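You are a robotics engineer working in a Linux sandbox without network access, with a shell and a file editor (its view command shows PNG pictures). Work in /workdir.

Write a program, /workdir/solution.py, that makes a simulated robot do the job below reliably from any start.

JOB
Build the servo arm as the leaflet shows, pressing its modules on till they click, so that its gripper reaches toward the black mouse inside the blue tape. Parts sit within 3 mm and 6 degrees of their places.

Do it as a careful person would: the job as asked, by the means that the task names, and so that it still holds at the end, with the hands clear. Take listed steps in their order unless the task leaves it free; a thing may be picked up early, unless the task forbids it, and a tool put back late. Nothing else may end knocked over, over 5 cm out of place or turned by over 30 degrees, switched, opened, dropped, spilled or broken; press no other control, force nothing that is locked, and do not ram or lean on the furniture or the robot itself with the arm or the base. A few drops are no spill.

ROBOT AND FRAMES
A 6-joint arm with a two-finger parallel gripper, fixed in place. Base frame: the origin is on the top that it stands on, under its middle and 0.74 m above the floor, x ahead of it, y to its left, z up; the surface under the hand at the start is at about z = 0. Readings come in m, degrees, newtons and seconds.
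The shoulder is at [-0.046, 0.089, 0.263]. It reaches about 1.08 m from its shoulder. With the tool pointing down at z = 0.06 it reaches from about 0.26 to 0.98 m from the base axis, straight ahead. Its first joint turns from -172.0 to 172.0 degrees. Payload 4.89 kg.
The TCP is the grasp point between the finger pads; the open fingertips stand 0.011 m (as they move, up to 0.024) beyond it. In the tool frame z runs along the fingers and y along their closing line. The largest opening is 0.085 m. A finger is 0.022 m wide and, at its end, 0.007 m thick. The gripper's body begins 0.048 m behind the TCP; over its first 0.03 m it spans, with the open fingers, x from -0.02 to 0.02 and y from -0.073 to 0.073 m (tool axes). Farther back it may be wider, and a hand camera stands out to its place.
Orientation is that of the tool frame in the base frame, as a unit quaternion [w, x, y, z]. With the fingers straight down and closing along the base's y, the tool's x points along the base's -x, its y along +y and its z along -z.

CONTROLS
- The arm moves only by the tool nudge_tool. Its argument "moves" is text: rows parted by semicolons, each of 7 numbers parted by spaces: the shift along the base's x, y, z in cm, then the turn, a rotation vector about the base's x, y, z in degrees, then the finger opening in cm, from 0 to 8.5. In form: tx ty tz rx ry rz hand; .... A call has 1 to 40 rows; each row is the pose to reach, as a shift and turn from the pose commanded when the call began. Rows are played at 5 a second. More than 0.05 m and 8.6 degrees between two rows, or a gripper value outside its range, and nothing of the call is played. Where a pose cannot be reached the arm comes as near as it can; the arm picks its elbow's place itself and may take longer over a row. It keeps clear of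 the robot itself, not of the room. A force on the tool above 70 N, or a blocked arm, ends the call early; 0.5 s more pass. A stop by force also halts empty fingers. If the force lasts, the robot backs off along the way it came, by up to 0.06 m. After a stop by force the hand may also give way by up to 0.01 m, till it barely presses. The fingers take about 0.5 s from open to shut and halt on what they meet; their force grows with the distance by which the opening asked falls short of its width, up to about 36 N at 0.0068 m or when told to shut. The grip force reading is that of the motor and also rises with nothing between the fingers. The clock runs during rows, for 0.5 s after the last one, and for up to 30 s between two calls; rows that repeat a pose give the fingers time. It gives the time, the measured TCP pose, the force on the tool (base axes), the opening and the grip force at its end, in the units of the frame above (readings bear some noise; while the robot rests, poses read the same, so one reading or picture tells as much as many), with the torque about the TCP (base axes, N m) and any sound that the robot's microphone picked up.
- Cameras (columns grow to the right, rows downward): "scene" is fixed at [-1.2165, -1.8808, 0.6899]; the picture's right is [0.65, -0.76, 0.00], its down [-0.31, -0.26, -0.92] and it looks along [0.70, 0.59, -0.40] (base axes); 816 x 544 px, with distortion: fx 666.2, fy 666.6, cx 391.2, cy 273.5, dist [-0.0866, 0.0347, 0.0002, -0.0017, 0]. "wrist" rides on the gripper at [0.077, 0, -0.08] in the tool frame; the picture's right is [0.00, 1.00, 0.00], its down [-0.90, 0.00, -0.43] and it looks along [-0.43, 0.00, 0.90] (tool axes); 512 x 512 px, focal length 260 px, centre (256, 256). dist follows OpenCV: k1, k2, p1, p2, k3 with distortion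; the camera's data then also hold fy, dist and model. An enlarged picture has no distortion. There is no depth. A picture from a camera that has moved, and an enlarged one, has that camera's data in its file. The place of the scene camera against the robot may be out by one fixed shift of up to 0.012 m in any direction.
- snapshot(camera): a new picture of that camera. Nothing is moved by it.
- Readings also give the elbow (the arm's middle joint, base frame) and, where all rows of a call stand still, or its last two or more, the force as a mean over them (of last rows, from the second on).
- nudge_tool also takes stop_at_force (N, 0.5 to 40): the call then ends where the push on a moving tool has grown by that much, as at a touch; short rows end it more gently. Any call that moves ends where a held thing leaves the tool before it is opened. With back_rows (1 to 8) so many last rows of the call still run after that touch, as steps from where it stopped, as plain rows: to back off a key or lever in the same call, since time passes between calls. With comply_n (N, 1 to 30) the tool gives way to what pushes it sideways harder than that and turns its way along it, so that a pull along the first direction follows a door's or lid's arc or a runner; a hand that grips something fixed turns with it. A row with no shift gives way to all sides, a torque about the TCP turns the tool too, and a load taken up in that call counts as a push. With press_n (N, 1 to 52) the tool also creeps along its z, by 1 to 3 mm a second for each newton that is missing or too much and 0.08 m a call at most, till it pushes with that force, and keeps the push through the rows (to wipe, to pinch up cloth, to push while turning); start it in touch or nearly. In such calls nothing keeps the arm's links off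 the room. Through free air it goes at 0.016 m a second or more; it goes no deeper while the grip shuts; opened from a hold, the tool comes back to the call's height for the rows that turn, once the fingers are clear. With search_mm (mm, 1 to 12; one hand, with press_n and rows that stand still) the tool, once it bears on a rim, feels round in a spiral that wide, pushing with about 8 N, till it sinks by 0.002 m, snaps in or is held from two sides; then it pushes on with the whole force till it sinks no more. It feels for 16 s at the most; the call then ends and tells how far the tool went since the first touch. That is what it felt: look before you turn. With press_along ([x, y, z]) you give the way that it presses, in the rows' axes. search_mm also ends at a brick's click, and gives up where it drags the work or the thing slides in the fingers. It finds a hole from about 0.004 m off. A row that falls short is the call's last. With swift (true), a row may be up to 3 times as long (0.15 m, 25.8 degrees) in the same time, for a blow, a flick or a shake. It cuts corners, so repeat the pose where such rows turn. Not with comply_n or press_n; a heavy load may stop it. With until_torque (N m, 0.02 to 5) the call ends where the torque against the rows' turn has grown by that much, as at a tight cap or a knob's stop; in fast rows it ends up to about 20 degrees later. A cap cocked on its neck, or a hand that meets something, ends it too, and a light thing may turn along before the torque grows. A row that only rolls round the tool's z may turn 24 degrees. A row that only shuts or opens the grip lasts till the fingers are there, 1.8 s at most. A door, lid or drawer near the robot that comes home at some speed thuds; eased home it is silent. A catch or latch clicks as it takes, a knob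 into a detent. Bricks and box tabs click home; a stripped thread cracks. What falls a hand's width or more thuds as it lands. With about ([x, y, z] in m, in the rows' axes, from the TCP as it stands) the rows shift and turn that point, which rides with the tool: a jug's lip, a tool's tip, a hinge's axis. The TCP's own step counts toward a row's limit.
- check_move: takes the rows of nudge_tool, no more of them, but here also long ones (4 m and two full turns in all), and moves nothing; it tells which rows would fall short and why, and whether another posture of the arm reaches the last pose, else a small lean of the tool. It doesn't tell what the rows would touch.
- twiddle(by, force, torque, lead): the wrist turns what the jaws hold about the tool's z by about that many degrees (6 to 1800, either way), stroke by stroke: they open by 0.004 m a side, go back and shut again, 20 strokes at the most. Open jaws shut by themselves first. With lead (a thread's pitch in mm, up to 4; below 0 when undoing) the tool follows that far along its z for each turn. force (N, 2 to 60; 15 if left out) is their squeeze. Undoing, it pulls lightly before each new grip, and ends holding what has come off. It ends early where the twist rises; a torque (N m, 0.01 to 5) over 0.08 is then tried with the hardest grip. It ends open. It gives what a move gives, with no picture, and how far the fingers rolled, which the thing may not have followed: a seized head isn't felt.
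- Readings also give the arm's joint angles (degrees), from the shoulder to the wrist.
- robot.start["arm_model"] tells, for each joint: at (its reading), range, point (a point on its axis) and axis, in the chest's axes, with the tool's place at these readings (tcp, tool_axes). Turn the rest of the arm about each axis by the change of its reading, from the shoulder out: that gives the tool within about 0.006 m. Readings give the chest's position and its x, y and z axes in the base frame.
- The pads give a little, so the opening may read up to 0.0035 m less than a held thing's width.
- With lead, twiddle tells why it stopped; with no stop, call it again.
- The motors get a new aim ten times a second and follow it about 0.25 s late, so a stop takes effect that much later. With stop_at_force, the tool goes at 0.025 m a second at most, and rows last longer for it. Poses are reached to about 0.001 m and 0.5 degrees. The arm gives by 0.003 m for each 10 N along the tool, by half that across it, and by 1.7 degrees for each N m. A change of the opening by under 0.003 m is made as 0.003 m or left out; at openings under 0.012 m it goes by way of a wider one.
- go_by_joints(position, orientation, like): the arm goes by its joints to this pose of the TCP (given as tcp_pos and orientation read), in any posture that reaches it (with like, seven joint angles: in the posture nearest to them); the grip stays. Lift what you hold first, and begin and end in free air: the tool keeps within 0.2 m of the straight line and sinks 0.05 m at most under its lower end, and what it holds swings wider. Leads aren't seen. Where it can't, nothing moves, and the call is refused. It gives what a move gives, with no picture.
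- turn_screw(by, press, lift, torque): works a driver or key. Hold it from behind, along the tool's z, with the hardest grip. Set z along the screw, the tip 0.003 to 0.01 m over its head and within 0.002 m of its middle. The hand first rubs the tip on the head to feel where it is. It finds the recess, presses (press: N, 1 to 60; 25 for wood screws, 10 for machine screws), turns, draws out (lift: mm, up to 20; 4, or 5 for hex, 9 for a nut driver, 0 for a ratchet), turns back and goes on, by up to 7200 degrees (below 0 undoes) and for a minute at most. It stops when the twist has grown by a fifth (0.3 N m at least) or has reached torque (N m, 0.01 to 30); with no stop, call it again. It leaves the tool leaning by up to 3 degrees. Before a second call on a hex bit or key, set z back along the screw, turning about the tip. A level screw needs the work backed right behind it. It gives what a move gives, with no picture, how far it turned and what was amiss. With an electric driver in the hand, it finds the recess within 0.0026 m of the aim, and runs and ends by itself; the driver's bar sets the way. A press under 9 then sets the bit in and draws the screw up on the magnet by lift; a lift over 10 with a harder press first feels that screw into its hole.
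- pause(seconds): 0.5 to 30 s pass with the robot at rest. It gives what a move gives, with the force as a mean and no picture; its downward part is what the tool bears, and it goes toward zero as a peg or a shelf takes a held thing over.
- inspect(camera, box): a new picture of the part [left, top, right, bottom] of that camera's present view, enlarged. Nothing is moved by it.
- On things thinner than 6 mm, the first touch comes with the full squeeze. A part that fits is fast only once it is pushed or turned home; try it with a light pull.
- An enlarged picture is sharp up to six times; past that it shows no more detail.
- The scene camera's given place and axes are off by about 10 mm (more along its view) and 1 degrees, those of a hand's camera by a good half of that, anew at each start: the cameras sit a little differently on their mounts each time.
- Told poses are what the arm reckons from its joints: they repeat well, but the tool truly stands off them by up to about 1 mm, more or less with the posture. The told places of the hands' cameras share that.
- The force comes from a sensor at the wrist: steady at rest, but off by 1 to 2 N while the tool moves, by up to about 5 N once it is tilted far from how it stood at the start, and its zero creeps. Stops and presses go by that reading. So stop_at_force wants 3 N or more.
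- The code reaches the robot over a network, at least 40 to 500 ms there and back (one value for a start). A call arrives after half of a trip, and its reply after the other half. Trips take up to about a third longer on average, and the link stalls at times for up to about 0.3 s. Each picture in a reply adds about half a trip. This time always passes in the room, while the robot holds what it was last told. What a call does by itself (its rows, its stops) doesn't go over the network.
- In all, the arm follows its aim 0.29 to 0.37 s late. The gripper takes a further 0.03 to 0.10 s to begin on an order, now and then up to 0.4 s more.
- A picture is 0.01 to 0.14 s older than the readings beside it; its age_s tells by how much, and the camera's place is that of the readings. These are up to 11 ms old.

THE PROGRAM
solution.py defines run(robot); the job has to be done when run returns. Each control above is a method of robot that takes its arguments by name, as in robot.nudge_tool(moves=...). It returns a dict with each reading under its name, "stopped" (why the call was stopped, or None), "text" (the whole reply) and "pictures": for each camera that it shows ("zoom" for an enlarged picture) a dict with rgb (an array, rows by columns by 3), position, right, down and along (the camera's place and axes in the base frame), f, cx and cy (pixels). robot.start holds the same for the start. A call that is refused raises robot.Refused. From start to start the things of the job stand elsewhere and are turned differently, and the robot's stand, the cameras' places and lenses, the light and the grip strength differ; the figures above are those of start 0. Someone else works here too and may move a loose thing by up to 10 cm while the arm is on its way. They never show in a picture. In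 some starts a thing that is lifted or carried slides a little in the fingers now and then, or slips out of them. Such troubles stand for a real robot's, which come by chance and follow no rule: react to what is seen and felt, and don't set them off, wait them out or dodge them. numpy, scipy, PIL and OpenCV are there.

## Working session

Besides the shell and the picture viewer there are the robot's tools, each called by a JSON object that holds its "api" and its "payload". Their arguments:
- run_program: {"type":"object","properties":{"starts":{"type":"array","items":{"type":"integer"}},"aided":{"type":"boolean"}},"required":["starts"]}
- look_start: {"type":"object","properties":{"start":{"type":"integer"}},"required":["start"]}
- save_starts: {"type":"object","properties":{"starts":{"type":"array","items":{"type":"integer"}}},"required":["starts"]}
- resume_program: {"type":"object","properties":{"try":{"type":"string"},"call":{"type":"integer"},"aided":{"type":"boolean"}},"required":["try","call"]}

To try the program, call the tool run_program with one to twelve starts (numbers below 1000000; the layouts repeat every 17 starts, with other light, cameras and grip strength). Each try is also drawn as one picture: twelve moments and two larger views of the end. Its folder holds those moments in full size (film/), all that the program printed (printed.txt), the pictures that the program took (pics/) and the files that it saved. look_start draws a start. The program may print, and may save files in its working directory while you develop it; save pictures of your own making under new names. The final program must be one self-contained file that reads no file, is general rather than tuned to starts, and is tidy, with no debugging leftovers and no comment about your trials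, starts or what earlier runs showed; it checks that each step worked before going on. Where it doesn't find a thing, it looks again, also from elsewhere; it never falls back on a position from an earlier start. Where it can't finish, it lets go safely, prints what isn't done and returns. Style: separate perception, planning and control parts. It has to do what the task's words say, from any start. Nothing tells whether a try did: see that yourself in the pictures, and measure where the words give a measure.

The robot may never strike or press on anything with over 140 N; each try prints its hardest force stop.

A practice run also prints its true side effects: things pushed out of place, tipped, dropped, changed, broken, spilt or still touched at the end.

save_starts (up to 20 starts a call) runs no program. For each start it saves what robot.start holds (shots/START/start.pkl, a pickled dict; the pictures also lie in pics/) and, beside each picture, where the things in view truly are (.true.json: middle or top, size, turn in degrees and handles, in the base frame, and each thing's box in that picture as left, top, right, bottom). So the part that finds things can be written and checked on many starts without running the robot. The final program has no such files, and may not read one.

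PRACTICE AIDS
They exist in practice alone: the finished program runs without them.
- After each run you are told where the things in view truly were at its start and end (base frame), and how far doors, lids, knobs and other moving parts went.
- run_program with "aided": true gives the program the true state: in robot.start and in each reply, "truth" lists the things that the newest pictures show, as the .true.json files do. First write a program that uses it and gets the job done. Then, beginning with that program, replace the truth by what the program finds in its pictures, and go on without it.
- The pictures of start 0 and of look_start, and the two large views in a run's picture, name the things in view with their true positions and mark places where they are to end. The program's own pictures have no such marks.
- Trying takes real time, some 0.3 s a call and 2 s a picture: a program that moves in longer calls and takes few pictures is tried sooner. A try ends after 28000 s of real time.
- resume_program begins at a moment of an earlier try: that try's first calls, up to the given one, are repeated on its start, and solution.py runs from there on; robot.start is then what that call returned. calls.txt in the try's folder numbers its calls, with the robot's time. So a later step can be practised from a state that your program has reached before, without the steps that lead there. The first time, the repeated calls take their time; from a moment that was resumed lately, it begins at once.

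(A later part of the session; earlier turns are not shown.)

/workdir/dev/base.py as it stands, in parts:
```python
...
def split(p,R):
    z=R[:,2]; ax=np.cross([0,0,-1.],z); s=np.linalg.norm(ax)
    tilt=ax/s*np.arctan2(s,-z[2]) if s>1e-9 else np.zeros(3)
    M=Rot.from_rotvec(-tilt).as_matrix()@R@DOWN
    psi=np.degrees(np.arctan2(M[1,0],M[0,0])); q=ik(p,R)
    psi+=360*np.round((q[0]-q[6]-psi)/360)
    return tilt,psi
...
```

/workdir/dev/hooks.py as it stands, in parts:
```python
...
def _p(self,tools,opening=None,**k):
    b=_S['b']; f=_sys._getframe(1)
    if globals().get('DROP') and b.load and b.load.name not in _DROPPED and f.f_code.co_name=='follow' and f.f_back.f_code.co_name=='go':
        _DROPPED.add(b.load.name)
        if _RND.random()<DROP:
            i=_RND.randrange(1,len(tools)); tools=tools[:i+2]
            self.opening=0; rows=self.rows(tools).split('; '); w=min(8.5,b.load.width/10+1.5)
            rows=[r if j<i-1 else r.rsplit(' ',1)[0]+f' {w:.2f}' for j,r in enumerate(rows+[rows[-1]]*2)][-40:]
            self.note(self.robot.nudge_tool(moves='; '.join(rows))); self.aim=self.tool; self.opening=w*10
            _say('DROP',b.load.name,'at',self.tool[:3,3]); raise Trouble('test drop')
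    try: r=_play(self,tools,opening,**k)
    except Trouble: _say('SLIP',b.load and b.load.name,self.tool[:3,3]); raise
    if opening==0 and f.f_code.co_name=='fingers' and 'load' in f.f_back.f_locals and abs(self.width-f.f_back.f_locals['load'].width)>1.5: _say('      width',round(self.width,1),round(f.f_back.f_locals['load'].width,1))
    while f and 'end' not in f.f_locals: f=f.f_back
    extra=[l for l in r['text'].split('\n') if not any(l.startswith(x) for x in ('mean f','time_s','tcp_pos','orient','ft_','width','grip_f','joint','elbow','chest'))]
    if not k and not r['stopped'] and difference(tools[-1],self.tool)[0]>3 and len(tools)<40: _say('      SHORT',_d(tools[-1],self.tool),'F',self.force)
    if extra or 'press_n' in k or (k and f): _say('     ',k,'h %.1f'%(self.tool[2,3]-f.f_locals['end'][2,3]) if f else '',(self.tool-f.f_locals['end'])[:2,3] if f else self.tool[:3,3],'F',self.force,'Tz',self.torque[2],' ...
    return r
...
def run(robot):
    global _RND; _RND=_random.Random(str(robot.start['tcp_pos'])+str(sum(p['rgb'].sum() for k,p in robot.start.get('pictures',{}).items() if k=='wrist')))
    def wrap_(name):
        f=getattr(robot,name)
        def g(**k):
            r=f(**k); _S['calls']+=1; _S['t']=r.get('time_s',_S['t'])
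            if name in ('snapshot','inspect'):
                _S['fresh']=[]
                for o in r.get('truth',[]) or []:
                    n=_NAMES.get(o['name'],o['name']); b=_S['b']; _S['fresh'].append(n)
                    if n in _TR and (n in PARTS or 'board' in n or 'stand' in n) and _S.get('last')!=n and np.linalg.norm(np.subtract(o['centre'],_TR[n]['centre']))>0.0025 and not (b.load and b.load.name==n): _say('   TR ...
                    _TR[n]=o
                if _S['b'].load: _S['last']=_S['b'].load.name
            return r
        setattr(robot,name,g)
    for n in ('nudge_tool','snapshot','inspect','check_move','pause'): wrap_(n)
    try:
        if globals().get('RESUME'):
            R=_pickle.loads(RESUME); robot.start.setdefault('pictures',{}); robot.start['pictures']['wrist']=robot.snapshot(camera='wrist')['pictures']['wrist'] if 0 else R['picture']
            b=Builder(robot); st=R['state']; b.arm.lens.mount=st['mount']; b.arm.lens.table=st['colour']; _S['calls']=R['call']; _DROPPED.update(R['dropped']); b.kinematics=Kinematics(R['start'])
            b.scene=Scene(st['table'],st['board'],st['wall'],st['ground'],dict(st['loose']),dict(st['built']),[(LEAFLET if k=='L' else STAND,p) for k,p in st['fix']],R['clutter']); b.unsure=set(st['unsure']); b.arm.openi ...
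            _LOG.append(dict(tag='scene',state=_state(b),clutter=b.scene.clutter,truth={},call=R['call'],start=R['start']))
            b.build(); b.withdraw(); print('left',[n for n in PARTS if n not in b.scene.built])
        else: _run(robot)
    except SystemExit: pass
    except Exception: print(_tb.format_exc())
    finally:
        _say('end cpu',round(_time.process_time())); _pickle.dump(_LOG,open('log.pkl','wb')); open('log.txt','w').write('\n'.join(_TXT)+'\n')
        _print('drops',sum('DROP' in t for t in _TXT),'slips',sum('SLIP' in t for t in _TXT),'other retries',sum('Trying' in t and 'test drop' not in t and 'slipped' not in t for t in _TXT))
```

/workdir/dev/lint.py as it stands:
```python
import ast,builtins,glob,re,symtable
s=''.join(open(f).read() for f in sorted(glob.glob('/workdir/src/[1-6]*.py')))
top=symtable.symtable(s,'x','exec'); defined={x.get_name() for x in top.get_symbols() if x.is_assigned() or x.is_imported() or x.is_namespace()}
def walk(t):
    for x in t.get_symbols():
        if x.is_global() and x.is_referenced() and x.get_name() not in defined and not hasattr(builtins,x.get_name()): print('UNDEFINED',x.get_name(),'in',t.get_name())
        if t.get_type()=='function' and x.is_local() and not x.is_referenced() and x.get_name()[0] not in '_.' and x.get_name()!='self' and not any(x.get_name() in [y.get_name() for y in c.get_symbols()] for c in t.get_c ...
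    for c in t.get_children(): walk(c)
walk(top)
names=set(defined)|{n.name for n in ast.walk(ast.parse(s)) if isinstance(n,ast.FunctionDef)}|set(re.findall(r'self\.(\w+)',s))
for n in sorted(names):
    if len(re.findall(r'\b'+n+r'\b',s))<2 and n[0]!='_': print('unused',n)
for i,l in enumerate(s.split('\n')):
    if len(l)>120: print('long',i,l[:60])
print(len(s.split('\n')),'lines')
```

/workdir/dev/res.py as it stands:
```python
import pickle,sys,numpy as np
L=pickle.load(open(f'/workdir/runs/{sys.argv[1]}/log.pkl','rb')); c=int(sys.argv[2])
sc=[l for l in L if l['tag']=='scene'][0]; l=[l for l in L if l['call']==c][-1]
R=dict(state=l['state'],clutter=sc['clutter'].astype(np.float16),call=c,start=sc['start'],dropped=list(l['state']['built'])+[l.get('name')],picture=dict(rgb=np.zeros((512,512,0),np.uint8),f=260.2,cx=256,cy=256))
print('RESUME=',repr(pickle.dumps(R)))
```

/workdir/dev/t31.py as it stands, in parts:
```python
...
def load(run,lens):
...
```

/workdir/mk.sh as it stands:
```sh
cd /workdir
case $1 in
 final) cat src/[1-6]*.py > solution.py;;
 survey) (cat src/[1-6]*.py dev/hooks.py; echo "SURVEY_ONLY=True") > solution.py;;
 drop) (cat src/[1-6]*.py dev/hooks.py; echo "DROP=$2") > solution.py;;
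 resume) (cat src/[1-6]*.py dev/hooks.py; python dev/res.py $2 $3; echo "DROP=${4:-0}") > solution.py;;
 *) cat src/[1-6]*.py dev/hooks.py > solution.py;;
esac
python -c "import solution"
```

```bash
cd /workdir && sh mk.sh final && python dev/lint.py | grep -v "unused local"; cp solution.py dev/final_056.py; rm -rf dev/src_056; cp -r src dev/src_056; diff dev/final_047.py solution.py
```

```text
unused run
2670 lines
1016c1016,1018
< LEAST_MERIT = 0.55
---
> LEAST_MERIT = 0.55          # of a sighting that may be a part
> CLEAR_MERIT = 0.66          # of a sighting from close by that leaves no doubt
> SURE_MERIT = 0.72           # of one from afar that needs no second look
1104c1106
<     amounts = {'blue': warm < -0.5, 'red': (warm > 0.4) & (verdant < -0.15), 'green': verdant > 0.25,
---
>     amounts = {'blue': warm < -0.5, 'red': (warm > 0.4) & (verdant < -0.15), 'green': verdant > 0.15,
1110c1112
<     """Finds standing things at some spots. The kinds map names to (shape, period); gives the poses by name."""
---
>     """Finds standing things at some spots. The kinds map names to (shape, period); gives (merit, pose) by name."""
1115c1117,1118
<             if chosen and could_be(shape, features_on(Grid.about(pose(spot), shape.radius + 20, 2.0), chosen[0])[0]):
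---
>             grid = Grid.about(pose(spot), shape.radius + 20, 2.0)
>             if any(could_be(shape, features_on(grid, view)[0]) for view in chosen):
1118,1119c1121,1128
<     polished = [(*polish(shape, period, place, best_views(views, foot(shape, place), 4), known), name)
<                 for name, (shape, period) in kinds.items() for place in best_guesses(guesses[name], period, 3)]
---
>     polished = []
>     for name, (shape, period) in kinds.items():
>         fits = []
>         for place in best_guesses(guesses[name], period, 60):
>             fits.append((*polish(shape, period, place, best_views(views, foot(shape, place), 4), known), name))
>             if len(fits) >= 3 and max(map(score, fits)) > SURE_MERIT:
>                 break
>         polished += fits
1122c1131
<         taken = [(kinds[other][0], there) for other, there in found.items()] + known
---
>         taken = [(kinds[other][0], there) for other, (_, there) in found.items()] + known
1124c1133
<             found[name] = place
---
>             found[name] = merit, place
1145a1155,1170
> def tiles(middle, reach):
>     """A square region as squares (middle, reach) so small that one look-alike cannot outdo a part in all of them."""
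>     if reach <= 150:
>         return [(middle, reach)]
>     return [(middle + np.array([x, y, 0]) * reach / 1.5, reach / 3 + 10) for x in (-1, 0, 1) for y in (-1, 0, 1)]
> 
> 
> def far_apart(shape, sightings, count):
>     """The best few of some (merit, pose) that lie at different spots."""
>     found = []
>     for merit, place in sorted(sightings, key=score, reverse=True):
>         if merit > 0.25 and all(np.linalg.norm(foot(shape, other) - foot(shape, place)) > 35 for _, other in found):
>             found.append((merit, place))
>     return found[:count]
> 
> 
1147,1148c1172,1173
<     """Where a part may lie on some floors, given as (middle, reach): a few (merit, pose) far apart, the best first."""
<     shape, polished, found = part.shape, [], []
---
>     """Where a part may lie on some floors, given as (middle, reach): some (merit, pose)."""
>     shape, polished = part.shape, []
1156,1159c1181
<     for merit, place in sorted(polished, key=score, reverse=True):
<         if merit > 0.25 and all(np.linalg.norm(foot(shape, other) - foot(shape, place)) > 35 for _, other in found):
<             found.append((merit, place))
<     return found[:3]
---
>     return polished
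2116a2139
>         self.doubtful = []          # the parts that the survey saw poorly or not at all
2191c2214
<             known = [(BOARD, scene.board)] + leaflets + [(kinds[name][0], place) for name, place in found.items()]
---
>             known = [(BOARD, scene.board)] + leaflets + [(kinds[name][0], found[name][1]) for name in found]
2195a2219
>         self.doubtful = [name for name in PARTS if name not in found or found[name][0] < SURE_MERIT]
2197,2198c2221,2222
<         scene.loose = {name: found[name] for name in PARTS if name in found}
<         scene.fixtures = leaflets + [(STAND, place) for name, place in found.items() if name not in PARTS]
---
>         scene.loose = {name: found[name][1] for name in PARTS if name in found}
>         scene.fixtures = leaflets + [(STAND, found[name][1]) for name in found if name not in PARTS]
2202,2203c2226,2227
<     def find_again(self, name):
<         """Looks for a part that is not where it was thought to be, first close by and then all over the table."""
---
>     def sightings(self, name):
>         """Looks for a part, first where it was thought to be and then all over the table: (merit, pose) in turn."""
2212,2219c2236,2257
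<             for merit, place in seek(part, views, scene.floors(middle, reach), others) if views else ():
<                 if not self.kinematics.serves(foot(part.shape, place)):
<                     continue
<                 if merit < 0.8 or foot(part.shape, place)[2] > scene.table + 5 or part.shape.words:
<                     merit, place = self.look_closely(name, place)
<                 if merit > LEAST_MERIT + 0.05:
<                     return scene.note(name, place)
<         raise Trouble(f'the {name} was not found')
---
>             guesses = [(merit, place) for tile in tiles(middle, reach) if views
>                        for merit, place in seek(part, views, scene.floors(*tile), others)
>                        if self.kinematics.serves(foot(part.shape, place))]
>             for merit, place in far_apart(part.shape, guesses, 4):
>                 plain = merit > 0.8 and foot(part.shape, place)[2] < scene.table + 5 and not part.shape.words
>                 yield (merit, place) if plain else self.look_closely(name, place)
> 
>     def search(self, name):
>         """Looks for a part till it is clearly seen, else takes the best sighting; tells whether there was one."""
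>         best, found = LEAST_MERIT, None
>         for merit, place in self.sightings(name):
>             if merit > min(best + 0.05, CLEAR_MERIT):
>                 best, found = merit, place
>             if best > CLEAR_MERIT:
>                 break
>         if found is not None:
>             self.scene.note(name, found)
>         return found is not None
> 
>     def find_again(self, name):
>         if not self.search(name):
>             raise Trouble(f'the {name} was not found')
2262a2301,2303
>         while self.doubtful:
>             self.search(self.doubtful.pop())
>             self.scene.enclose()
2286a2328
>         self.unsure.add(name)
```

{"api": "run_program", "payload": {"starts": [7000,7001,7002,7003,7004,7005,7006,7007,7008], "aided": false}}

```text
start 7000: the program ran to its end; ended at 726 s after 431 calls; force stops 0; side effects: none; picture: runs/056_start7000/film.png
truly, at the start (base frame, m): arm battery middle [0.198, 0.3, 0.013], turned -48.0 degrees; black mouse middle [0.523, 0.409, 0.016], turned 18.0 degrees; servo controller middle [0.173, 0.165, 0.012], turned 70.0 degrees; red stop button middle [0.192, 0.468, 0.013], turned -104.0 degrees; base servo middle [0.771, 0.412, 0.024], turned 123.0 degrees; turntable middle [0.779, 0.172, 0.012], turned -49.0 degrees; shoulder servo middle [0.864, 0.082, 0.024], turned 27.0 degrees; upper arm link middle [0.924, 0.25, 0.039], turned 18.0 degrees; blue elbow servo middle [0.786, 0.329, 0.024], turned 8.0 degrees; forearm tube middle [0.869, 0.466, 0.013], turned -91.0 degrees; counterweight middle [0.87, 0.3, 0.008], turned -4.0 degrees; wrist servo middle [0.341, 0.329, 0.033], turned 157.0 degrees; small gripper middle [0.471, 0.14, 0.06], turned -79.0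 degrees; white camera middle [0.265, 0.352, 0.013], turned -137.0 degrees; arm base board middle [0.555, 0.27, 0.019], turned 0.0 degrees; wooden gripper stand middle [0.255, 0.215, 0.047], turned 0.0 degrees
truly, at the end (base frame, m): arm battery middle [0.551, 0.222, 0.029], turned 0.0 degrees; black mouse middle [0.471, 0.305, 0.03], turned 0.0 degrees; servo controller middle [0.633, 0.222, 0.029], turned 0.0 degrees; red stop button middle [0.47, 0.222, 0.03], turned 180.0 degrees; base servo middle [0.62, 0.305, 0.04], turned 0.0 degrees; turntable middle [0.63, 0.305, 0.066], turned 0.0 degrees; shoulder servo middle [0.638, 0.305, 0.091], turned 0.0 degrees; upper arm link middle [0.63, 0.305, 0.144], turned 0.0 degrees; blue elbow servo middle [0.637, 0.305, 0.197], turned 0.0 degrees; forearm tube middle [0.591, 0.305, 0.223], turned 0.0 degrees; counterweight middle [0.66, 0.305, 0.234], turned -1.0 degrees; wrist servo middle [0.495, 0.305, 0.215], turned 0.0 degrees; small gripper middle [0.47, 0.306, 0.162], turned 0.0 degrees; white camera middle [0.495, 0.306, 0.251], turned 0.0 degrees; arm base board middle [0.555, 0.27, 0.019], turned 0.0 degrees
The servo arm is built.

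start 7001: the program ran to its end; ended at 1165 s after 613 calls; force stops 0; side effects: none; picture: runs/056_start7001/film.png
truly, at the start (base frame, m): arm battery middle [0.386, 0.363, 0.013], turned 78.0 degrees; black mouse middle [0.371, 0.131, 0.016], turned 11.0 degrees; servo controller middle [0.298, 0.33, 0.012], turned 59.0 degrees; red stop button middle [0.443, 0.417, 0.013], turned -17.0 degrees; base servo middle [0.913, 0.376, 0.024], turned 66.0 degrees; turntable middle [0.77, 0.003, 0.012], turned 125.0 degrees; shoulder servo middle [0.939, 0.299, 0.024], turned -138.0 degrees; upper arm link middle [0.713, 0.135, 0.039], turned -50.0 degrees; blue elbow servo middle [1.012, 0.141, 0.024], turned 149.0 degrees; forearm tube middle [0.641, 0.43, 0.013], turned -5.0 degrees; counterweight middle [0.851, 0.446, 0.008], turned -79.0 degrees; wrist servo middle [0.479, 0.113, 0.033], turned -20.0 degrees; small gripper middle [0.308, 0.455, 0.06], turned 30.0 degrees; white camera middle [0.366, 0.263, 0.013], turned 180.0 degrees; board leaflet middle [-0.045, 0.579, 0.133], turned 0.0 degrees; green terminal block middle [0.093, 0.38, 0.011], turned 0.0 degrees
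truly, at the end (base frame, m): arm battery middle [0.601, 0.222, 0.029], turned 0.0 degrees; black mouse middle [0.52, 0.305, 0.03], turned 0.0 degrees; servo controller middle [0.683, 0.222, 0.029], turned 0.0 degrees; red stop button middle [0.52, 0.222, 0.03], turned 2.0 degrees; base servo middle [0.67, 0.305, 0.04], turned 0.0 degrees; turntable middle [0.68, 0.305, 0.066], turned 180.0 degrees; shoulder servo middle [1.139, 0.248, 0.024], turned 75.0 degrees; upper arm link middle [0.713, 0.135, 0.039], turned -50.0 degrees; blue elbow servo middle [1.012, 0.141, 0.024], turned 149.0 degrees; forearm tube middle [0.641, 0.43, 0.013], turned -5.0 degrees; counterweight middle [0.851, 0.446, 0.008], turned -79.0 degrees; wrist servo middle [0.479, 0.113, 0.033], turned -20.0 degrees; small gripper middle [0.308, 0.455, 0.06], turned 30.0 degrees; arm base board middle [0.605, 0.27, 0.019], turned 0.0 degrees; arm leaflet middle [0.605, 0.578, 0.133], turned 0.0 degrees
Trying again: the part slipped out of the fingers.
Trying again: the part slipped out of the fingers.
Trying again: the part slipped out of the fingers.
Trying again: the hand finds no room at the shoulder servo.
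Trying again: the hand finds no room at the shoulder servo.
Trying again: the hand finds no room at the shoulder servo.
Trying again: the hand finds no room at the shoulder servo.
Trying again: the hand finds no room at the shoulder servo.
Trying again: the hand finds no room at the shoulder servo.
Trying again: the hand finds no room at the shoulder servo.
Trying again: the hand finds no room at the shoulder servo.
Trying again: the hand finds no room at the shoulder servo.
Trying again: the hand finds no room at the shoulder servo.
Not built in: shoulder servo, upper arm link, elbow servo, forearm, counterweight, wrist servo, gripper, camera

start 7002: the program ran to its end; ended at 804 s after 475 calls; force stops 0; side effects: none; picture: runs/056_start7002/film.png
truly, at the start (base frame, m): arm battery middle [0.225, 0.432, 0.013], turned -52.0 degrees; black mouse middle [0.469, 0.091, 0.016], turned -177.0 degrees; servo controller middle [0.332, 0.15, 0.012], turned 82.0 degrees; red stop button middle [0.382, 0.428, 0.013], turned -42.0 degrees; base servo middle [0.581, 0.133, 0.024], turned 56.0 degrees; turntable middle [0.977, 0.248, 0.012], turned 168.0 degrees; shoulder servo middle [0.754, 0.035, 0.024], turned -77.0 degrees; upper arm link middle [0.765, 0.519, 0.039], turned -67.0 degrees; blue elbow servo middle [0.873, 0.361, 0.024], turned -19.0 degrees; forearm tube middle [0.661, 0.392, 0.013], turned -3.0 degrees; counterweight middle [0.83, 0.209, 0.008], turned 120.0 degrees; wrist servo middle [0.338, 0.319, 0.033], turned -13.0 degrees; small gripper middle [0.168, 0.356, 0.06], turned 52.0 degrees; white camera middle [0.257, 0.373, 0.013], turned 8.0 degrees; arm base board middle [0.555, 0.27, 0.019], turned 0.0 degrees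; wooden gripper stand middle [0.255, 0.215, 0.047], turned 0.0 degrees
truly, at the end (base frame, m): arm battery middle [0.55, 0.222, 0.029], turned 0.0 degrees; black mouse middle [0.471, 0.305, 0.03], turned 0.0 degrees; servo controller middle [0.633, 0.222, 0.029], turned 0.0 degrees; red stop button middle [0.47, 0.222, 0.03], turned -91.0 degrees; base servo middle [0.62, 0.305, 0.04], turned 0.0 degrees; turntable middle [0.63, 0.305, 0.066], turned 180.0 degrees; shoulder servo middle [0.638, 0.305, 0.091], turned 0.0 degrees; upper arm link middle [0.63, 0.305, 0.144], turned 0.0 degrees; blue elbow servo middle [0.637, 0.305, 0.197], turned 0.0 degrees; forearm tube middle [0.591, 0.305, 0.223], turned 0.0 degrees; counterweight middle [0.66, 0.305, 0.234], turned 0.0 degrees; wrist servo middle [0.495, 0.304, 0.215], turned 0.0 degrees; small gripper middle [0.47, 0.305, 0.162], turned 0.0 degrees; white camera middle [0.495, 0.305, 0.251], turned 0.0 degrees; arm base board middle [0.555, 0.27, 0.019], turned 0.0 degrees; arm leaflet middle [0.508, 0.569, 0.133], turned -2.0 degrees
The servo arm is built.

start 7003: the program ran to its end; ended at 965 s after 506 calls; force stops 0; side effects: none; picture: runs/056_start7003/film.png
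truly, at the start (base frame, m): arm battery middle [0.45, 0.035, 0.013], turned -97.0 degrees; black mouse middle [0.355, 0.271, 0.016], turned -55.0 degrees; red stop button middle [0.58, 0.028, 0.013], turned 40.0 degrees; base servo middle [0.654, 0.052, 0.024], turned 127.0 degrees; turntable middle [0.759, 0.051, 0.012], turned 174.0 degrees; shoulder servo middle [0.845, 0.271, 0.024], turned -71.0 degrees; upper arm link middle [0.872, 0.368, 0.039], turned -121.0 degrees; blue elbow servo middle [0.927, 0.217, 0.024], turned 156.0 degrees; forearm tube middle [0.588, 0.383, 0.013], turned -14.0 degrees; counterweight middle [1.045, 0.226, 0.008], turned -120.0 degrees; wrist servo middle [0.424, 0.384, 0.033], turned 20.0 degrees; small gripper middle [0.253, 0.366, 0.06], turned -171.0 degrees; white camera middle [0.429, 0.188, 0.013], turned 98.0 degrees; arm base board middle [0.605, 0.22, 0.019], turned 0.0 degrees; wooden gripper stand middle [0.305, 0.165, 0.047], turned 0.0 degrees; arm leaflet middle [0.573, 0.534, 0.133], turned -1.0 degrees
truly, at the end (base frame, m): arm battery middle [0.601, 0.172, 0.029], turned 0.0 degrees; black mouse middle [0.52, 0.255, 0.03], turned 0.0 degrees; servo controller middle [0.683, 0.172, 0.029], turned 0.0 degrees; red stop button middle [0.52, 0.172, 0.03], turned 0.0 degrees; base servo middle [0.67, 0.255, 0.04], turned 0.0 degrees; turntable middle [0.68, 0.255, 0.066], turned -180.0 degrees; shoulder servo middle [0.688, 0.255, 0.091], turned 0.0 degrees; upper arm link middle [0.68, 0.255, 0.144], turned -180.0 degrees; blue elbow servo middle [0.687, 0.255, 0.197], turned 0.0 degrees; forearm tube middle [0.641, 0.255, 0.223], turned 0.0 degrees; counterweight middle [0.71, 0.255, 0.234], turned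 0.0 degrees; wrist servo middle [0.545, 0.254, 0.215], turned 0.0 degrees; small gripper middle [0.52, 0.255, 0.162], turned 180.0 degrees; white camera middle [0.544, 0.255, 0.251], turned 0.0 degrees; arm base board middle [0.605, 0.22, 0.019], turned 0.0 degrees
Trying again: the part slipped out of the fingers.
The servo arm is built.

start 7004: the program ran to its end; ended at 819 s after 473 calls; force stops 0; side effects: none; picture: runs/056_start7004/film.png
truly, at the start (base frame, m): arm battery middle [0.376, 0.408, 0.013], turned -5.0 degrees; black mouse middle [0.585, 0.326, 0.016], turned -173.0 degrees; servo controller middle [0.394, -0.067, 0.012], turned 57.0 degrees; red stop button middle [0.328, 0.253, 0.013], turned -172.0 degrees; base servo middle [0.847, 0.147, 0.024], turned 128.0 degrees; turntable middle [1.055, 0.096, 0.012], turned -108.0 degrees; shoulder servo middle [0.916, 0.137, 0.024], turned -169.0 degrees; upper arm link middle [0.785, 0.046, 0.039], turned -89.0 degrees; blue elbow servo middle [0.932, -0.028, 0.024], turned 68.0 degrees; forearm tube middle [0.798, 0.327, 0.013], turned 1.0 degrees; counterweight middle [0.867, 0.215, 0.008], turned 36.0 degrees; wrist servo middle [0.597, -0.066, 0.033], turned -27.0 degrees; small gripper middle [0.643, 0.016, 0.06], turned 55.0 degrees; white camera middle [0.382, 0.253, 0.013], turned -61.0 degrees; board leaflet middle [0.005, 0.479, 0.133], turned 0.0 degrees; green terminal block middle [0.197, 0.255, 0.011], turned 0.0 degrees
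truly, at the end (base frame, m): arm battery middle [0.65, 0.122, 0.029], turned 0.0 degrees; black mouse middle [0.57, 0.205, 0.03], turned 0.0 degrees; servo controller middle [0.733, 0.122, 0.029], turned 0.0 degrees; red stop button middle [0.57, 0.122, 0.03], turned 179.0 degrees; base servo middle [0.72, 0.205, 0.04], turned 0.0 degrees; turntable middle [0.73, 0.205, 0.066], turned 180.0 degrees; shoulder servo middle [0.738, 0.205, 0.091], turned 0.0 degrees; upper arm link middle [0.73, 0.205, 0.144], turned 0.0 degrees; blue elbow servo middle [0.737, 0.205, 0.197], turned 0.0 degrees; forearm tube middle [0.691, 0.205, 0.223], turned 0.0 degrees; counterweight middle [0.76, 0.205, 0.234], turned 0.0 degrees; wrist servo middle [0.595, 0.204, 0.215], turned 0.0 degrees; small gripper middle [0.57, 0.205, 0.162], turned 0.0 degrees; white camera middle [0.595, 0.205, 0.251], turned 0.0 degrees; arm base board middle [0.655, 0.17, 0.019], turned 0.0 degrees
Trying again: the fingers did not close on the turntable.
The servo arm is built.

start 7005: the program ran to its end; ended at 1038 s after 493 calls; force stops 0; side effects: none; picture: runs/056_start7005/film.png
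truly, at the start (base frame, m): arm battery middle [0.355, 0.308, 0.013], turned -16.0 degrees; black mouse middle [0.446, 0.368, 0.016], turned -79.0 degrees; servo controller middle [0.598, -0.013, 0.012], turned -92.0 degrees; red stop button middle [0.301, 0.379, 0.013], turned -103.0 degrees; base servo middle [0.84, 0.347, 0.024], turned -35.0 degrees; turntable middle [0.678, 0.062, 0.012], turned -68.0 degrees; shoulder servo middle [0.835, 0.281, 0.024], turned -173.0 degrees; upper arm link middle [0.856, 0.214, 0.039], turned -116.0 degrees; blue elbow servo middle [1.001, 0.216, 0.024], turned 151.0 degrees; forearm tube middle [0.63, 0.39, 0.013], turned 10.0 degrees; counterweight middle [0.789, 0.147, 0.008], turned -133.0 degrees; wrist servo middle [0.269, 0.275, 0.033], turned -128.0 degrees; small gripper middle [0.414, 0.118, 0.06], turned -131.0 degrees; white camera middle [0.377, 0.392, 0.013], turned -168.0 degrees; arm leaflet middle [0.591, 0.536, 0.133], turned 0.0 degrees; board leaflet middle [-0.045, 0.529, 0.133], turned 0.0 degrees
truly, at the end (base frame, m): arm battery middle [0.601, 0.172, 0.029], turned 0.0 degrees; black mouse middle [0.52, 0.255, 0.03], turned 0.0 degrees; servo controller middle [0.683, 0.172, 0.029], turned 0.0 degrees; red stop button middle [0.52, 0.172, 0.03], turned -92.0 degrees; base servo middle [0.67, 0.255, 0.04], turned 0.0 degrees; turntable middle [0.68, 0.255, 0.066], turned 0.0 degrees; shoulder servo middle [0.688, 0.255, 0.091], turned 0.0 degrees; upper arm link middle [0.68, 0.255, 0.144], turned 180.0 degrees; blue elbow servo middle [0.687, 0.255, 0.197], turned 0.0 degrees; forearm tube middle [0.641, 0.255, 0.223], turned 0.0 degrees; counterweight middle [0.71, 0.255, 0.234], turned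 0.0 degrees; wrist servo middle [0.545, 0.254, 0.215], turned 0.0 degrees; small gripper middle [0.52, 0.255, 0.162], turned -180.0 degrees; white camera middle [0.545, 0.255, 0.251], turned -1.0 degrees; arm base board middle [0.605, 0.22, 0.019], turned 0.0 degrees
Trying again: the part slipped out of the fingers.
The servo arm is built.

start 7006: the program ran to its end; ended at 966 s after 480 calls; force stops 0; side effects: none; picture: runs/056_start7006/film.png
truly, at the start (base frame, m): arm battery middle [0.288, -0.382, 0.013], turned -113.0 degrees; black mouse middle [0.663, -0.21, 0.016], turned -55.0 degrees; servo controller middle [0.374, -0.022, 0.012], turned 142.0 degrees; red stop button middle [0.554, -0.119, 0.013], turned -94.0 degrees; base servo middle [0.942, -0.436, 0.024], turned -115.0 degrees; turntable middle [0.7, -0.742, 0.012], turned 93.0 degrees; shoulder servo middle [0.8, -0.545, 0.024], turned 101.0 degrees; upper arm link middle [0.742, -0.59, 0.039], turned 149.0 degrees; blue elbow servo middle [0.696, -0.526, 0.024], turned 74.0 degrees; forearm tube middle [0.919, -0.573, 0.013], turned 32.0 degrees; counterweight middle [0.527, -0.546, 0.008], turned 154.0 degrees; wrist servo middle [0.459, -0.149, 0.033], turned -79.0 degrees; small gripper middle [0.348, -0.431, 0.06], turned 91.0 degrees; white camera middle [0.494, 0.003, 0.013], turned 40.0 degrees; wooden gripper stand middle [0.332, -0.17, 0.047], turned -45.0 degrees; arm base board middle [0.583, -0.343, 0.019], turned -45.0 degrees
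truly, at the end (base frame, m): arm battery middle [0.546, -0.374, 0.029], turned -45.0 degrees; black mouse middle [0.548, -0.259, 0.03], turned -45.0 degrees; servo controller middle [0.605, -0.432, 0.029], turned -45.0 degrees; red stop button middle [0.49, -0.317, 0.03], turned -136.0 degrees; base servo middle [0.654, -0.365, 0.04], turned -45.0 degrees; turntable middle [0.661, -0.372, 0.066], turned 135.0 degrees; shoulder servo middle [0.666, -0.377, 0.091], turned -45.0 degrees; upper arm link middle [0.661, -0.372, 0.144], turned 135.0 degrees; blue elbow servo middle [0.666, -0.377, 0.197], turned -45.0 degrees; forearm tube middle [0.633, -0.344, 0.223], turned -45.0 degrees; counterweight middle [0.682, -0.392, 0.234], turned -45.0 degrees; wrist servo middle [0.565, -0.276, 0.215], turned -45.0 degrees; small gripper middle [0.548, -0.258, 0.162], turned 135.0 degrees; white camera middle [0.565, -0.275, 0.251], turned -45.0 degrees; arm base board middle [0.584, -0.343, 0.019], turned -45.0 degrees
The servo arm is built.

start 7007: the program ran to its end; ended at 1027 s after 543 calls; force stops 0; side effects: none; picture: runs/056_start7007/film.png
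truly, at the start (base frame, m): arm battery middle [0.445, 0.2, 0.013], turned 4.0 degrees; black mouse middle [0.459, 0.431, 0.016], turned 178.0 degrees; servo controller middle [0.302, 0.113, 0.012], turned -155.0 degrees; red stop button middle [0.47, 0.054, 0.013], turned -8.0 degrees; base servo middle [0.921, 0.334, 0.024], turned 83.0 degrees; turntable middle [0.977, 0.182, 0.012], turned 120.0 degrees; shoulder servo middle [0.889, 0.095, 0.024], turned -17.0 degrees; upper arm link middle [0.816, 0.437, 0.039], turned 146.0 degrees; blue elbow servo middle [0.972, 0.465, 0.024], turned -63.0 degrees; forearm tube middle [0.661, 0.418, 0.013], turned -20.0 degrees; counterweight middle [0.853, 0.271, 0.008], turned -64.0 degrees; wrist servo middle [0.415, 0.282, 0.033], turned -165.0 degrees; white camera middle [0.53, 0.131, 0.013], turned -166.0 degrees
truly, at the end (base frame, m): arm battery middle [0.651, 0.222, 0.029], turned 0.0 degrees; black mouse middle [0.571, 0.305, 0.03], turned -1.0 degrees; servo controller middle [0.733, 0.222, 0.029], turned 0.0 degrees; red stop button middle [0.57, 0.222, 0.03], turned 0.0 degrees; base servo middle [0.721, 0.305, 0.04], turned 0.0 degrees; turntable middle [0.731, 0.305, 0.066], turned 180.0 degrees; shoulder servo middle [0.738, 0.305, 0.091], turned 0.0 degrees; upper arm link middle [0.73, 0.305, 0.144], turned 180.0 degrees; blue elbow servo middle [0.738, 0.305, 0.197], turned 0.0 degrees; forearm tube middle [0.691, 0.305, 0.223], turned 0.0 degrees; counterweight middle [0.76, 0.305, 0.234], turned 0.0 degrees; wrist servo middle [0.595, 0.304, 0.215], turned 0.0 degrees; small gripper middle [0.57, 0.305, 0.162], turned 180.0 degrees; white camera middle [0.595, 0.305, 0.251], turned 0.0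 degrees; arm base board middle [0.656, 0.27, 0.019], turned 0.0 degrees
Trying again: the part slipped out of the fingers.
The servo arm is built.

start 7008: the program ran to its end; ended at 900 s after 490 calls; force stops 0; side effects: none; picture: runs/056_start7008/film.png
truly, at the start (base frame, m): black mouse middle [0.526, -0.043, 0.016], turned 47.0 degrees; servo controller middle [0.271, -0.177, 0.012], turned 167.0 degrees; red stop button middle [0.488, -0.362, 0.013], turned 14.0 degrees; base servo middle [0.802, -0.302, 0.024], turned -95.0 degrees; turntable middle [0.73, -0.477, 0.012], turned 19.0 degrees; shoulder servo middle [0.671, -0.536, 0.024], turned 86.0 degrees; upper arm link middle [0.827, -0.528, 0.039], turned -98.0 degrees; blue elbow servo middle [0.941, -0.268, 0.024], turned -115.0 degrees; forearm tube middle [0.976, -0.519, 0.013], turned -152.0 degrees; counterweight middle [0.523, -0.44, 0.008], turned 157.0 degrees; wrist servo middle [0.649, -0.13, 0.033], turned -58.0 degrees; small gripper middle [0.531, 0.12, 0.06], turned 169.0 degrees; white camera middle [0.695, -0.195, 0.013], turned 101.0 degrees; arm leaflet middle [0.786, -0.033, 0.133], turned -45.0 degrees; board leaflet middle [0.342, 0.406, 0.133], turned -45.0 degrees
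truly, at the end (base frame, m): arm battery middle [0.547, -0.303, 0.029], turned -45.0 degrees; black mouse middle [0.548, -0.187, 0.03], turned -45.0 degrees; servo controller middle [0.605, -0.361, 0.029], turned -45.0 degrees; red stop button middle [0.489, -0.246, 0.03], turned 44.0 degrees; base servo middle [0.654, -0.294, 0.04], turned -45.0 degrees; turntable middle [0.661, -0.301, 0.066], turned -45.0 degrees; shoulder servo middle [0.666, -0.306, 0.091], turned -45.0 degrees; upper arm link middle [0.661, -0.3, 0.144], turned -45.0 degrees; blue elbow servo middle [0.666, -0.306, 0.197], turned -45.0 degrees; forearm tube middle [0.633, -0.273, 0.223], turned -45.0 degrees; counterweight middle [0.682, -0.321, 0.234], turned -45.0 degrees; wrist servo middle [0.565, -0.205, 0.215], turned -45.0 degrees; small gripper middle [0.548, -0.187, 0.162], turned 135.0 degrees; white camera middle [0.565, -0.205, 0.251], turned -45.0 degrees; arm base board middle [0.584, -0.272, 0.019], turned -45.0 degrees
The servo arm is built.
```

```bash
cd /workdir; python - <<'E'
import cv2,glob,numpy as np,json
fs=sorted(glob.glob('runs/056_start7001/pics/*.png'))
fs=[f for f in fs if int(f.split('/')[-1][:3])>=230][:42]
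ims=[]
for f in fs:
    im=cv2.resize(cv2.imread(f),(200,200)); j=json.load(open(f[:-4]+'.json'))
    cv2.putText(im,f.split('/')[-1][:3]+' %.2f %.2f %.2f'%tuple(j['position']),(2,14),0,0.5,(0,0,255),1); ims.append(im)
while len(ims)%7: ims.append(ims[0]*0)
cv2.imwrite('dev/o.png',np.vstack([np.hstack(ims[i:i+7]) for i in range(0,len(ims),7)]))
E
awk '{print $1,$2,$4}' runs/056_start7001/calls.txt | sed -n 250,400p | tr '\n' ';' | sed 's/nudge_tool/n/g; s/check_move/c/g'
```

```text
250 411.5 inspect;251 411.7 c;252 414.4 n;253 414.5 inspect;254 414.7 c;255 418.0 n;256 418.1 inspect;257 434.1 c;258 440.0 n;259 440.1 inspect;260 440.3 c;261 442.6 n;262 442.7 inspect;263 443.4 c;264 449.6 n;265 449.6 inspect;266 449.8 c;267 453.0 n;268 453.0 inspect;269 454.5 c;270 458.2 n;271 458.2 inspect;272 460.5 n;273 463.0 n;274 464.7 n;275 464.8 inspect;276 466.6 n;277 466.8 c;278 470.3 n;279 470.4 inspect;280 473.0 n;281 476.1 n;282 477.9 n;283 479.6 n;284 481.3 n;285 482.6 n;286 483.9 n;287 485.2 n;288 486.5 n;289 487.8 n;290 489.1 n;291 490.6 n;292 492.3 n;293 493.3 c;294 499.4 n;295 499.5 inspect;296 501.4 n;297 503.9 n;298 505.6 n;299 505.7 inspect;300 507.3 n;301 507.4 c;302 509.3 n;303 509.4 inspect;304 513.5 n;305 515.0 n;306 516.7 n;307 516.8 inspect;308 517.5 c;309 519.8 n;310 519.9 inspect;311 521.9 n;312 524.2 n;313 525.9 n;314 526.0 inspect;315 527.7 n;316 527.8 c;317 531.1 n;318 531.2 inspect;319 533.8 n;320 539.2 n;321 540.9 n;322 542.6 n;323 544.3 n;324 545.6 n;325 547.0 n;326 548.3 n;327 549.6 n;328 550.9 n;329 552.2 n;330 553.7 n;331 555.4 n;332 557.1 c;333 560.8 n;334 560.9 inspect;335 562.6 n;336 565.1 n;337 567.0 n;338 567.1 inspect;339 568.7 n;340 568.9 c;341 570.4 n;342 570.5 inspect;343 574.4 n;344 575.9 n;345 577.6 n;346 577.7 inspect;347 578.6 c;348 582.9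 n;349 583.0 inspect;350 584.7 n;351 587.1 n;352 588.8 n;353 588.9 inspect;354 590.5 n;355 590.7 c;356 594.2 n;357 594.3 inspect;358 597.0 n;359 600.3 n;360 602.0 n;361 603.7 n;362 605.4 n;363 607.1 n;364 608.4 n;365 609.7 n;366 611.0 n;367 612.3 n;368 613.6 n;369 615.0 n;370 617.0 n;371 618.7 n;372 619.6 c;373 628.1 n;374 628.2 inspect;375 630.1 n;376 632.4 n;377 634.1 n;378 634.2 inspect;379 635.8 n;380 636.0 c;381 637.9 n;382 638.0 inspect;383 642.1 n;384 643.6 n;385 645.3 n;386 645.4 inspect;387 645.9 c;388 648.2 n;389 648.3 inspect;390 650.3 n;391 652.6 n;392 654.3 n;393 654.4 inspect;394 656.0 n;395 656.1 c;396 660.4 n;397 661.5 n;398 663.4 n;399 663.5 c;400 666.4 n;
```

View /workdir/dev/o.png

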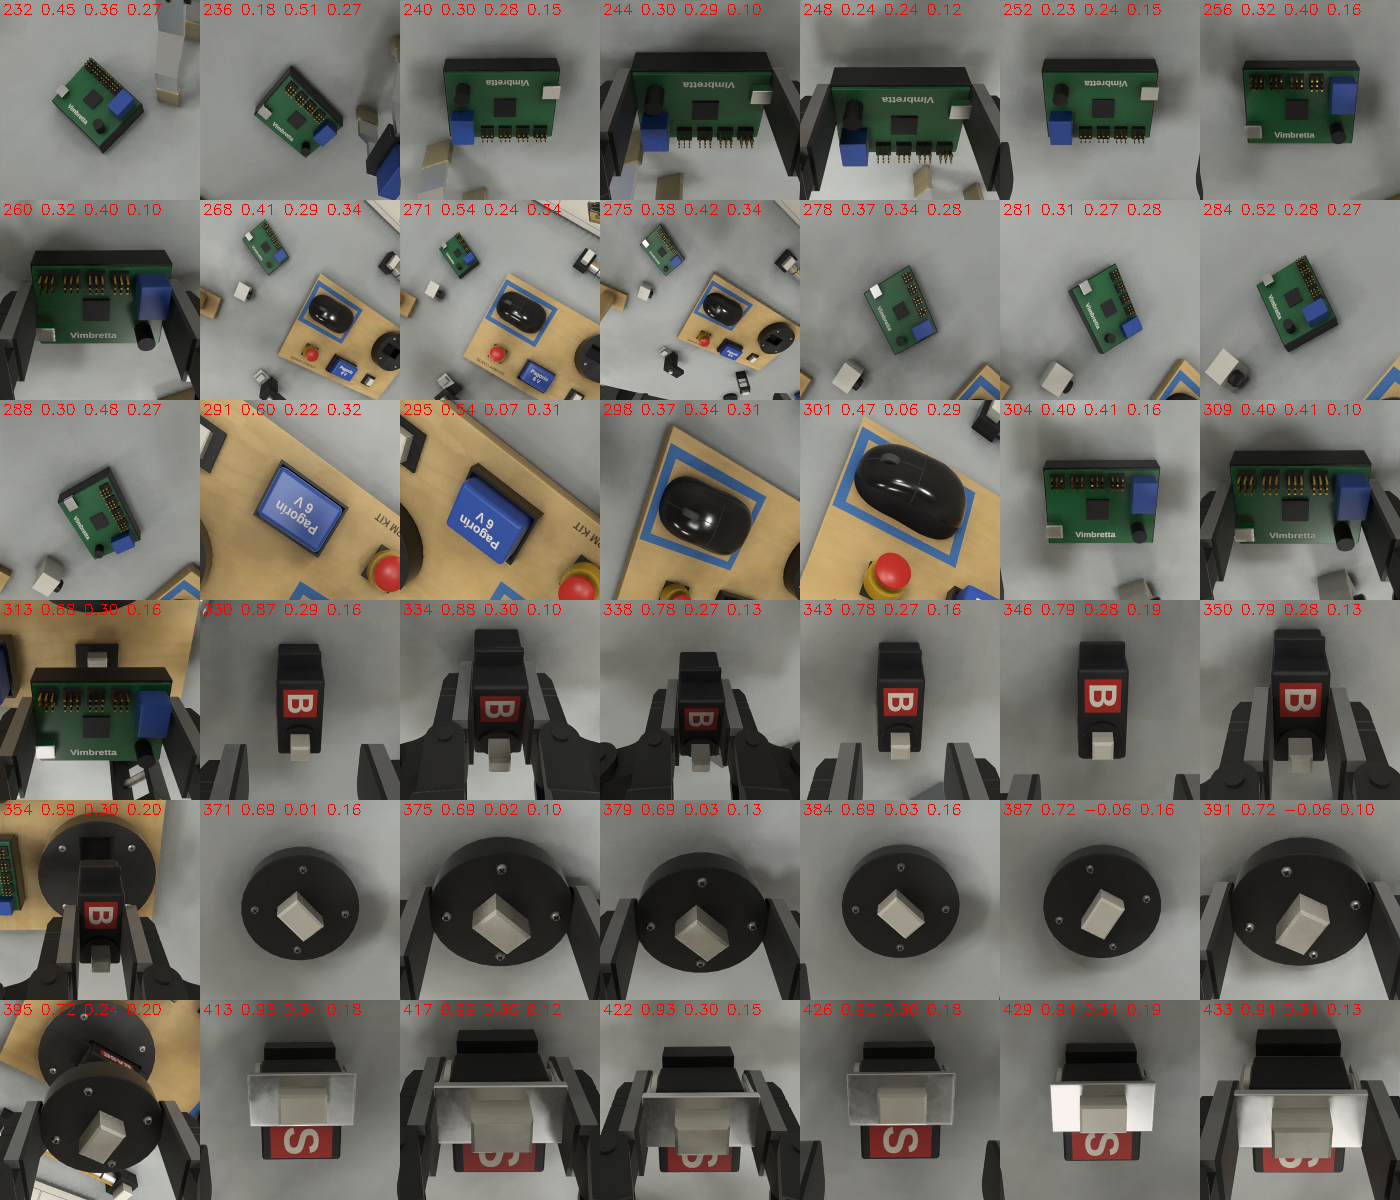

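{"api": "save_starts", "payload": {"starts": [7001]}}

```text
shots/7001: start.pkl, pics/000_scene.true.json, pics/000_wrist.true.json
```

```bash
cd /workdir; ls; ls runs | tail -20; ls runs/056_start7001 runs/056_start7001/film; cat runs/056_start7001/printed.txt | tail -40; sed -n 380,420p runs/056_start7001/calls.txt | cut -c1-260
```

```text
dev
layouts.txt
mk.sh
pics
runs
shots
sm.sh
solution.py
src
start0
047_start6002
047_start6003
047_start6004
047_start6005
047_start6006
047_start6007
047_start6008
048_start6008
050_start6008
051_start6008
055_start6008
056_start7000
056_start7001
056_start7002
056_start7003
056_start7004
056_start7005
056_start7006
056_start7007
056_start7008
runs/056_start7001:
calls.txt
film
film.png
pics
printed.txt
solution.py

runs/056_start7001/film:
00_0s.png
01_30s.png
02_82s.png
03_144s.png
04_205s.png
05_259s.png
06_376s.png
07_465s.png
08_638s.png
09_800s.png
10_1088s.png
11_1165s.png
Trying again: the part slipped out of the fingers.
Trying again: the part slipped out of the fingers.
Trying again: the part slipped out of the fingers.
Trying again: the hand finds no room at the shoulder servo.
Trying again: the hand finds no room at the shoulder servo.
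Trying again: the hand finds no room at the shoulder servo.
Trying again: the hand finds no room at the shoulder servo.
Trying again: the hand finds no room at the shoulder servo.
Trying again: the hand finds no room at the shoulder servo.
Trying again: the hand finds no room at the shoulder servo.
Trying again: the hand finds no room at the shoulder servo.
Trying again: the hand finds no room at the shoulder servo.
Trying again: the hand finds no room at the shoulder servo.
Not built in: shoulder servo, upper arm link, elbow servo, forearm, counterweight, wrist servo, gripper, camera
380 636.0 s check_move
381 637.9 s nudge_tool
382 638.0 s inspect
383 642.1 s nudge_tool
384 643.6 s nudge_tool
385 645.3 s nudge_tool
386 645.4 s inspect
387 645.9 s check_move
388 648.2 s nudge_tool
389 648.3 s inspect
390 650.3 s nudge_tool
391 652.6 s nudge_tool
392 654.3 s nudge_tool
393 654.4 s inspect
394 656.0 s nudge_tool
395 656.1 s check_move
396 660.4 s nudge_tool
397 661.5 s nudge_tool
398 663.4 s nudge_tool
399 663.5 s check_move
400 666.4 s nudge_tool
401 666.7 s inspect
402 666.9 s check_move
403 669.2 s nudge_tool
404 669.3 s inspect
405 669.5 s check_move
406 672.2 s nudge_tool
407 672.2 s inspect
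408 680.7 s check_move
409 683.8 s nudge_tool
410 683.9 s inspect
411 684.3 s check_move
412 686.8 s nudge_tool
413 686.9 s inspect
414 687.0 s check_move
415 690.2 s nudge_tool
416 690.3 s inspect
417 714.3 s check_move
418 721.0 s nudge_tool
419 721.1 s inspect
420 721.2 s check_move
```

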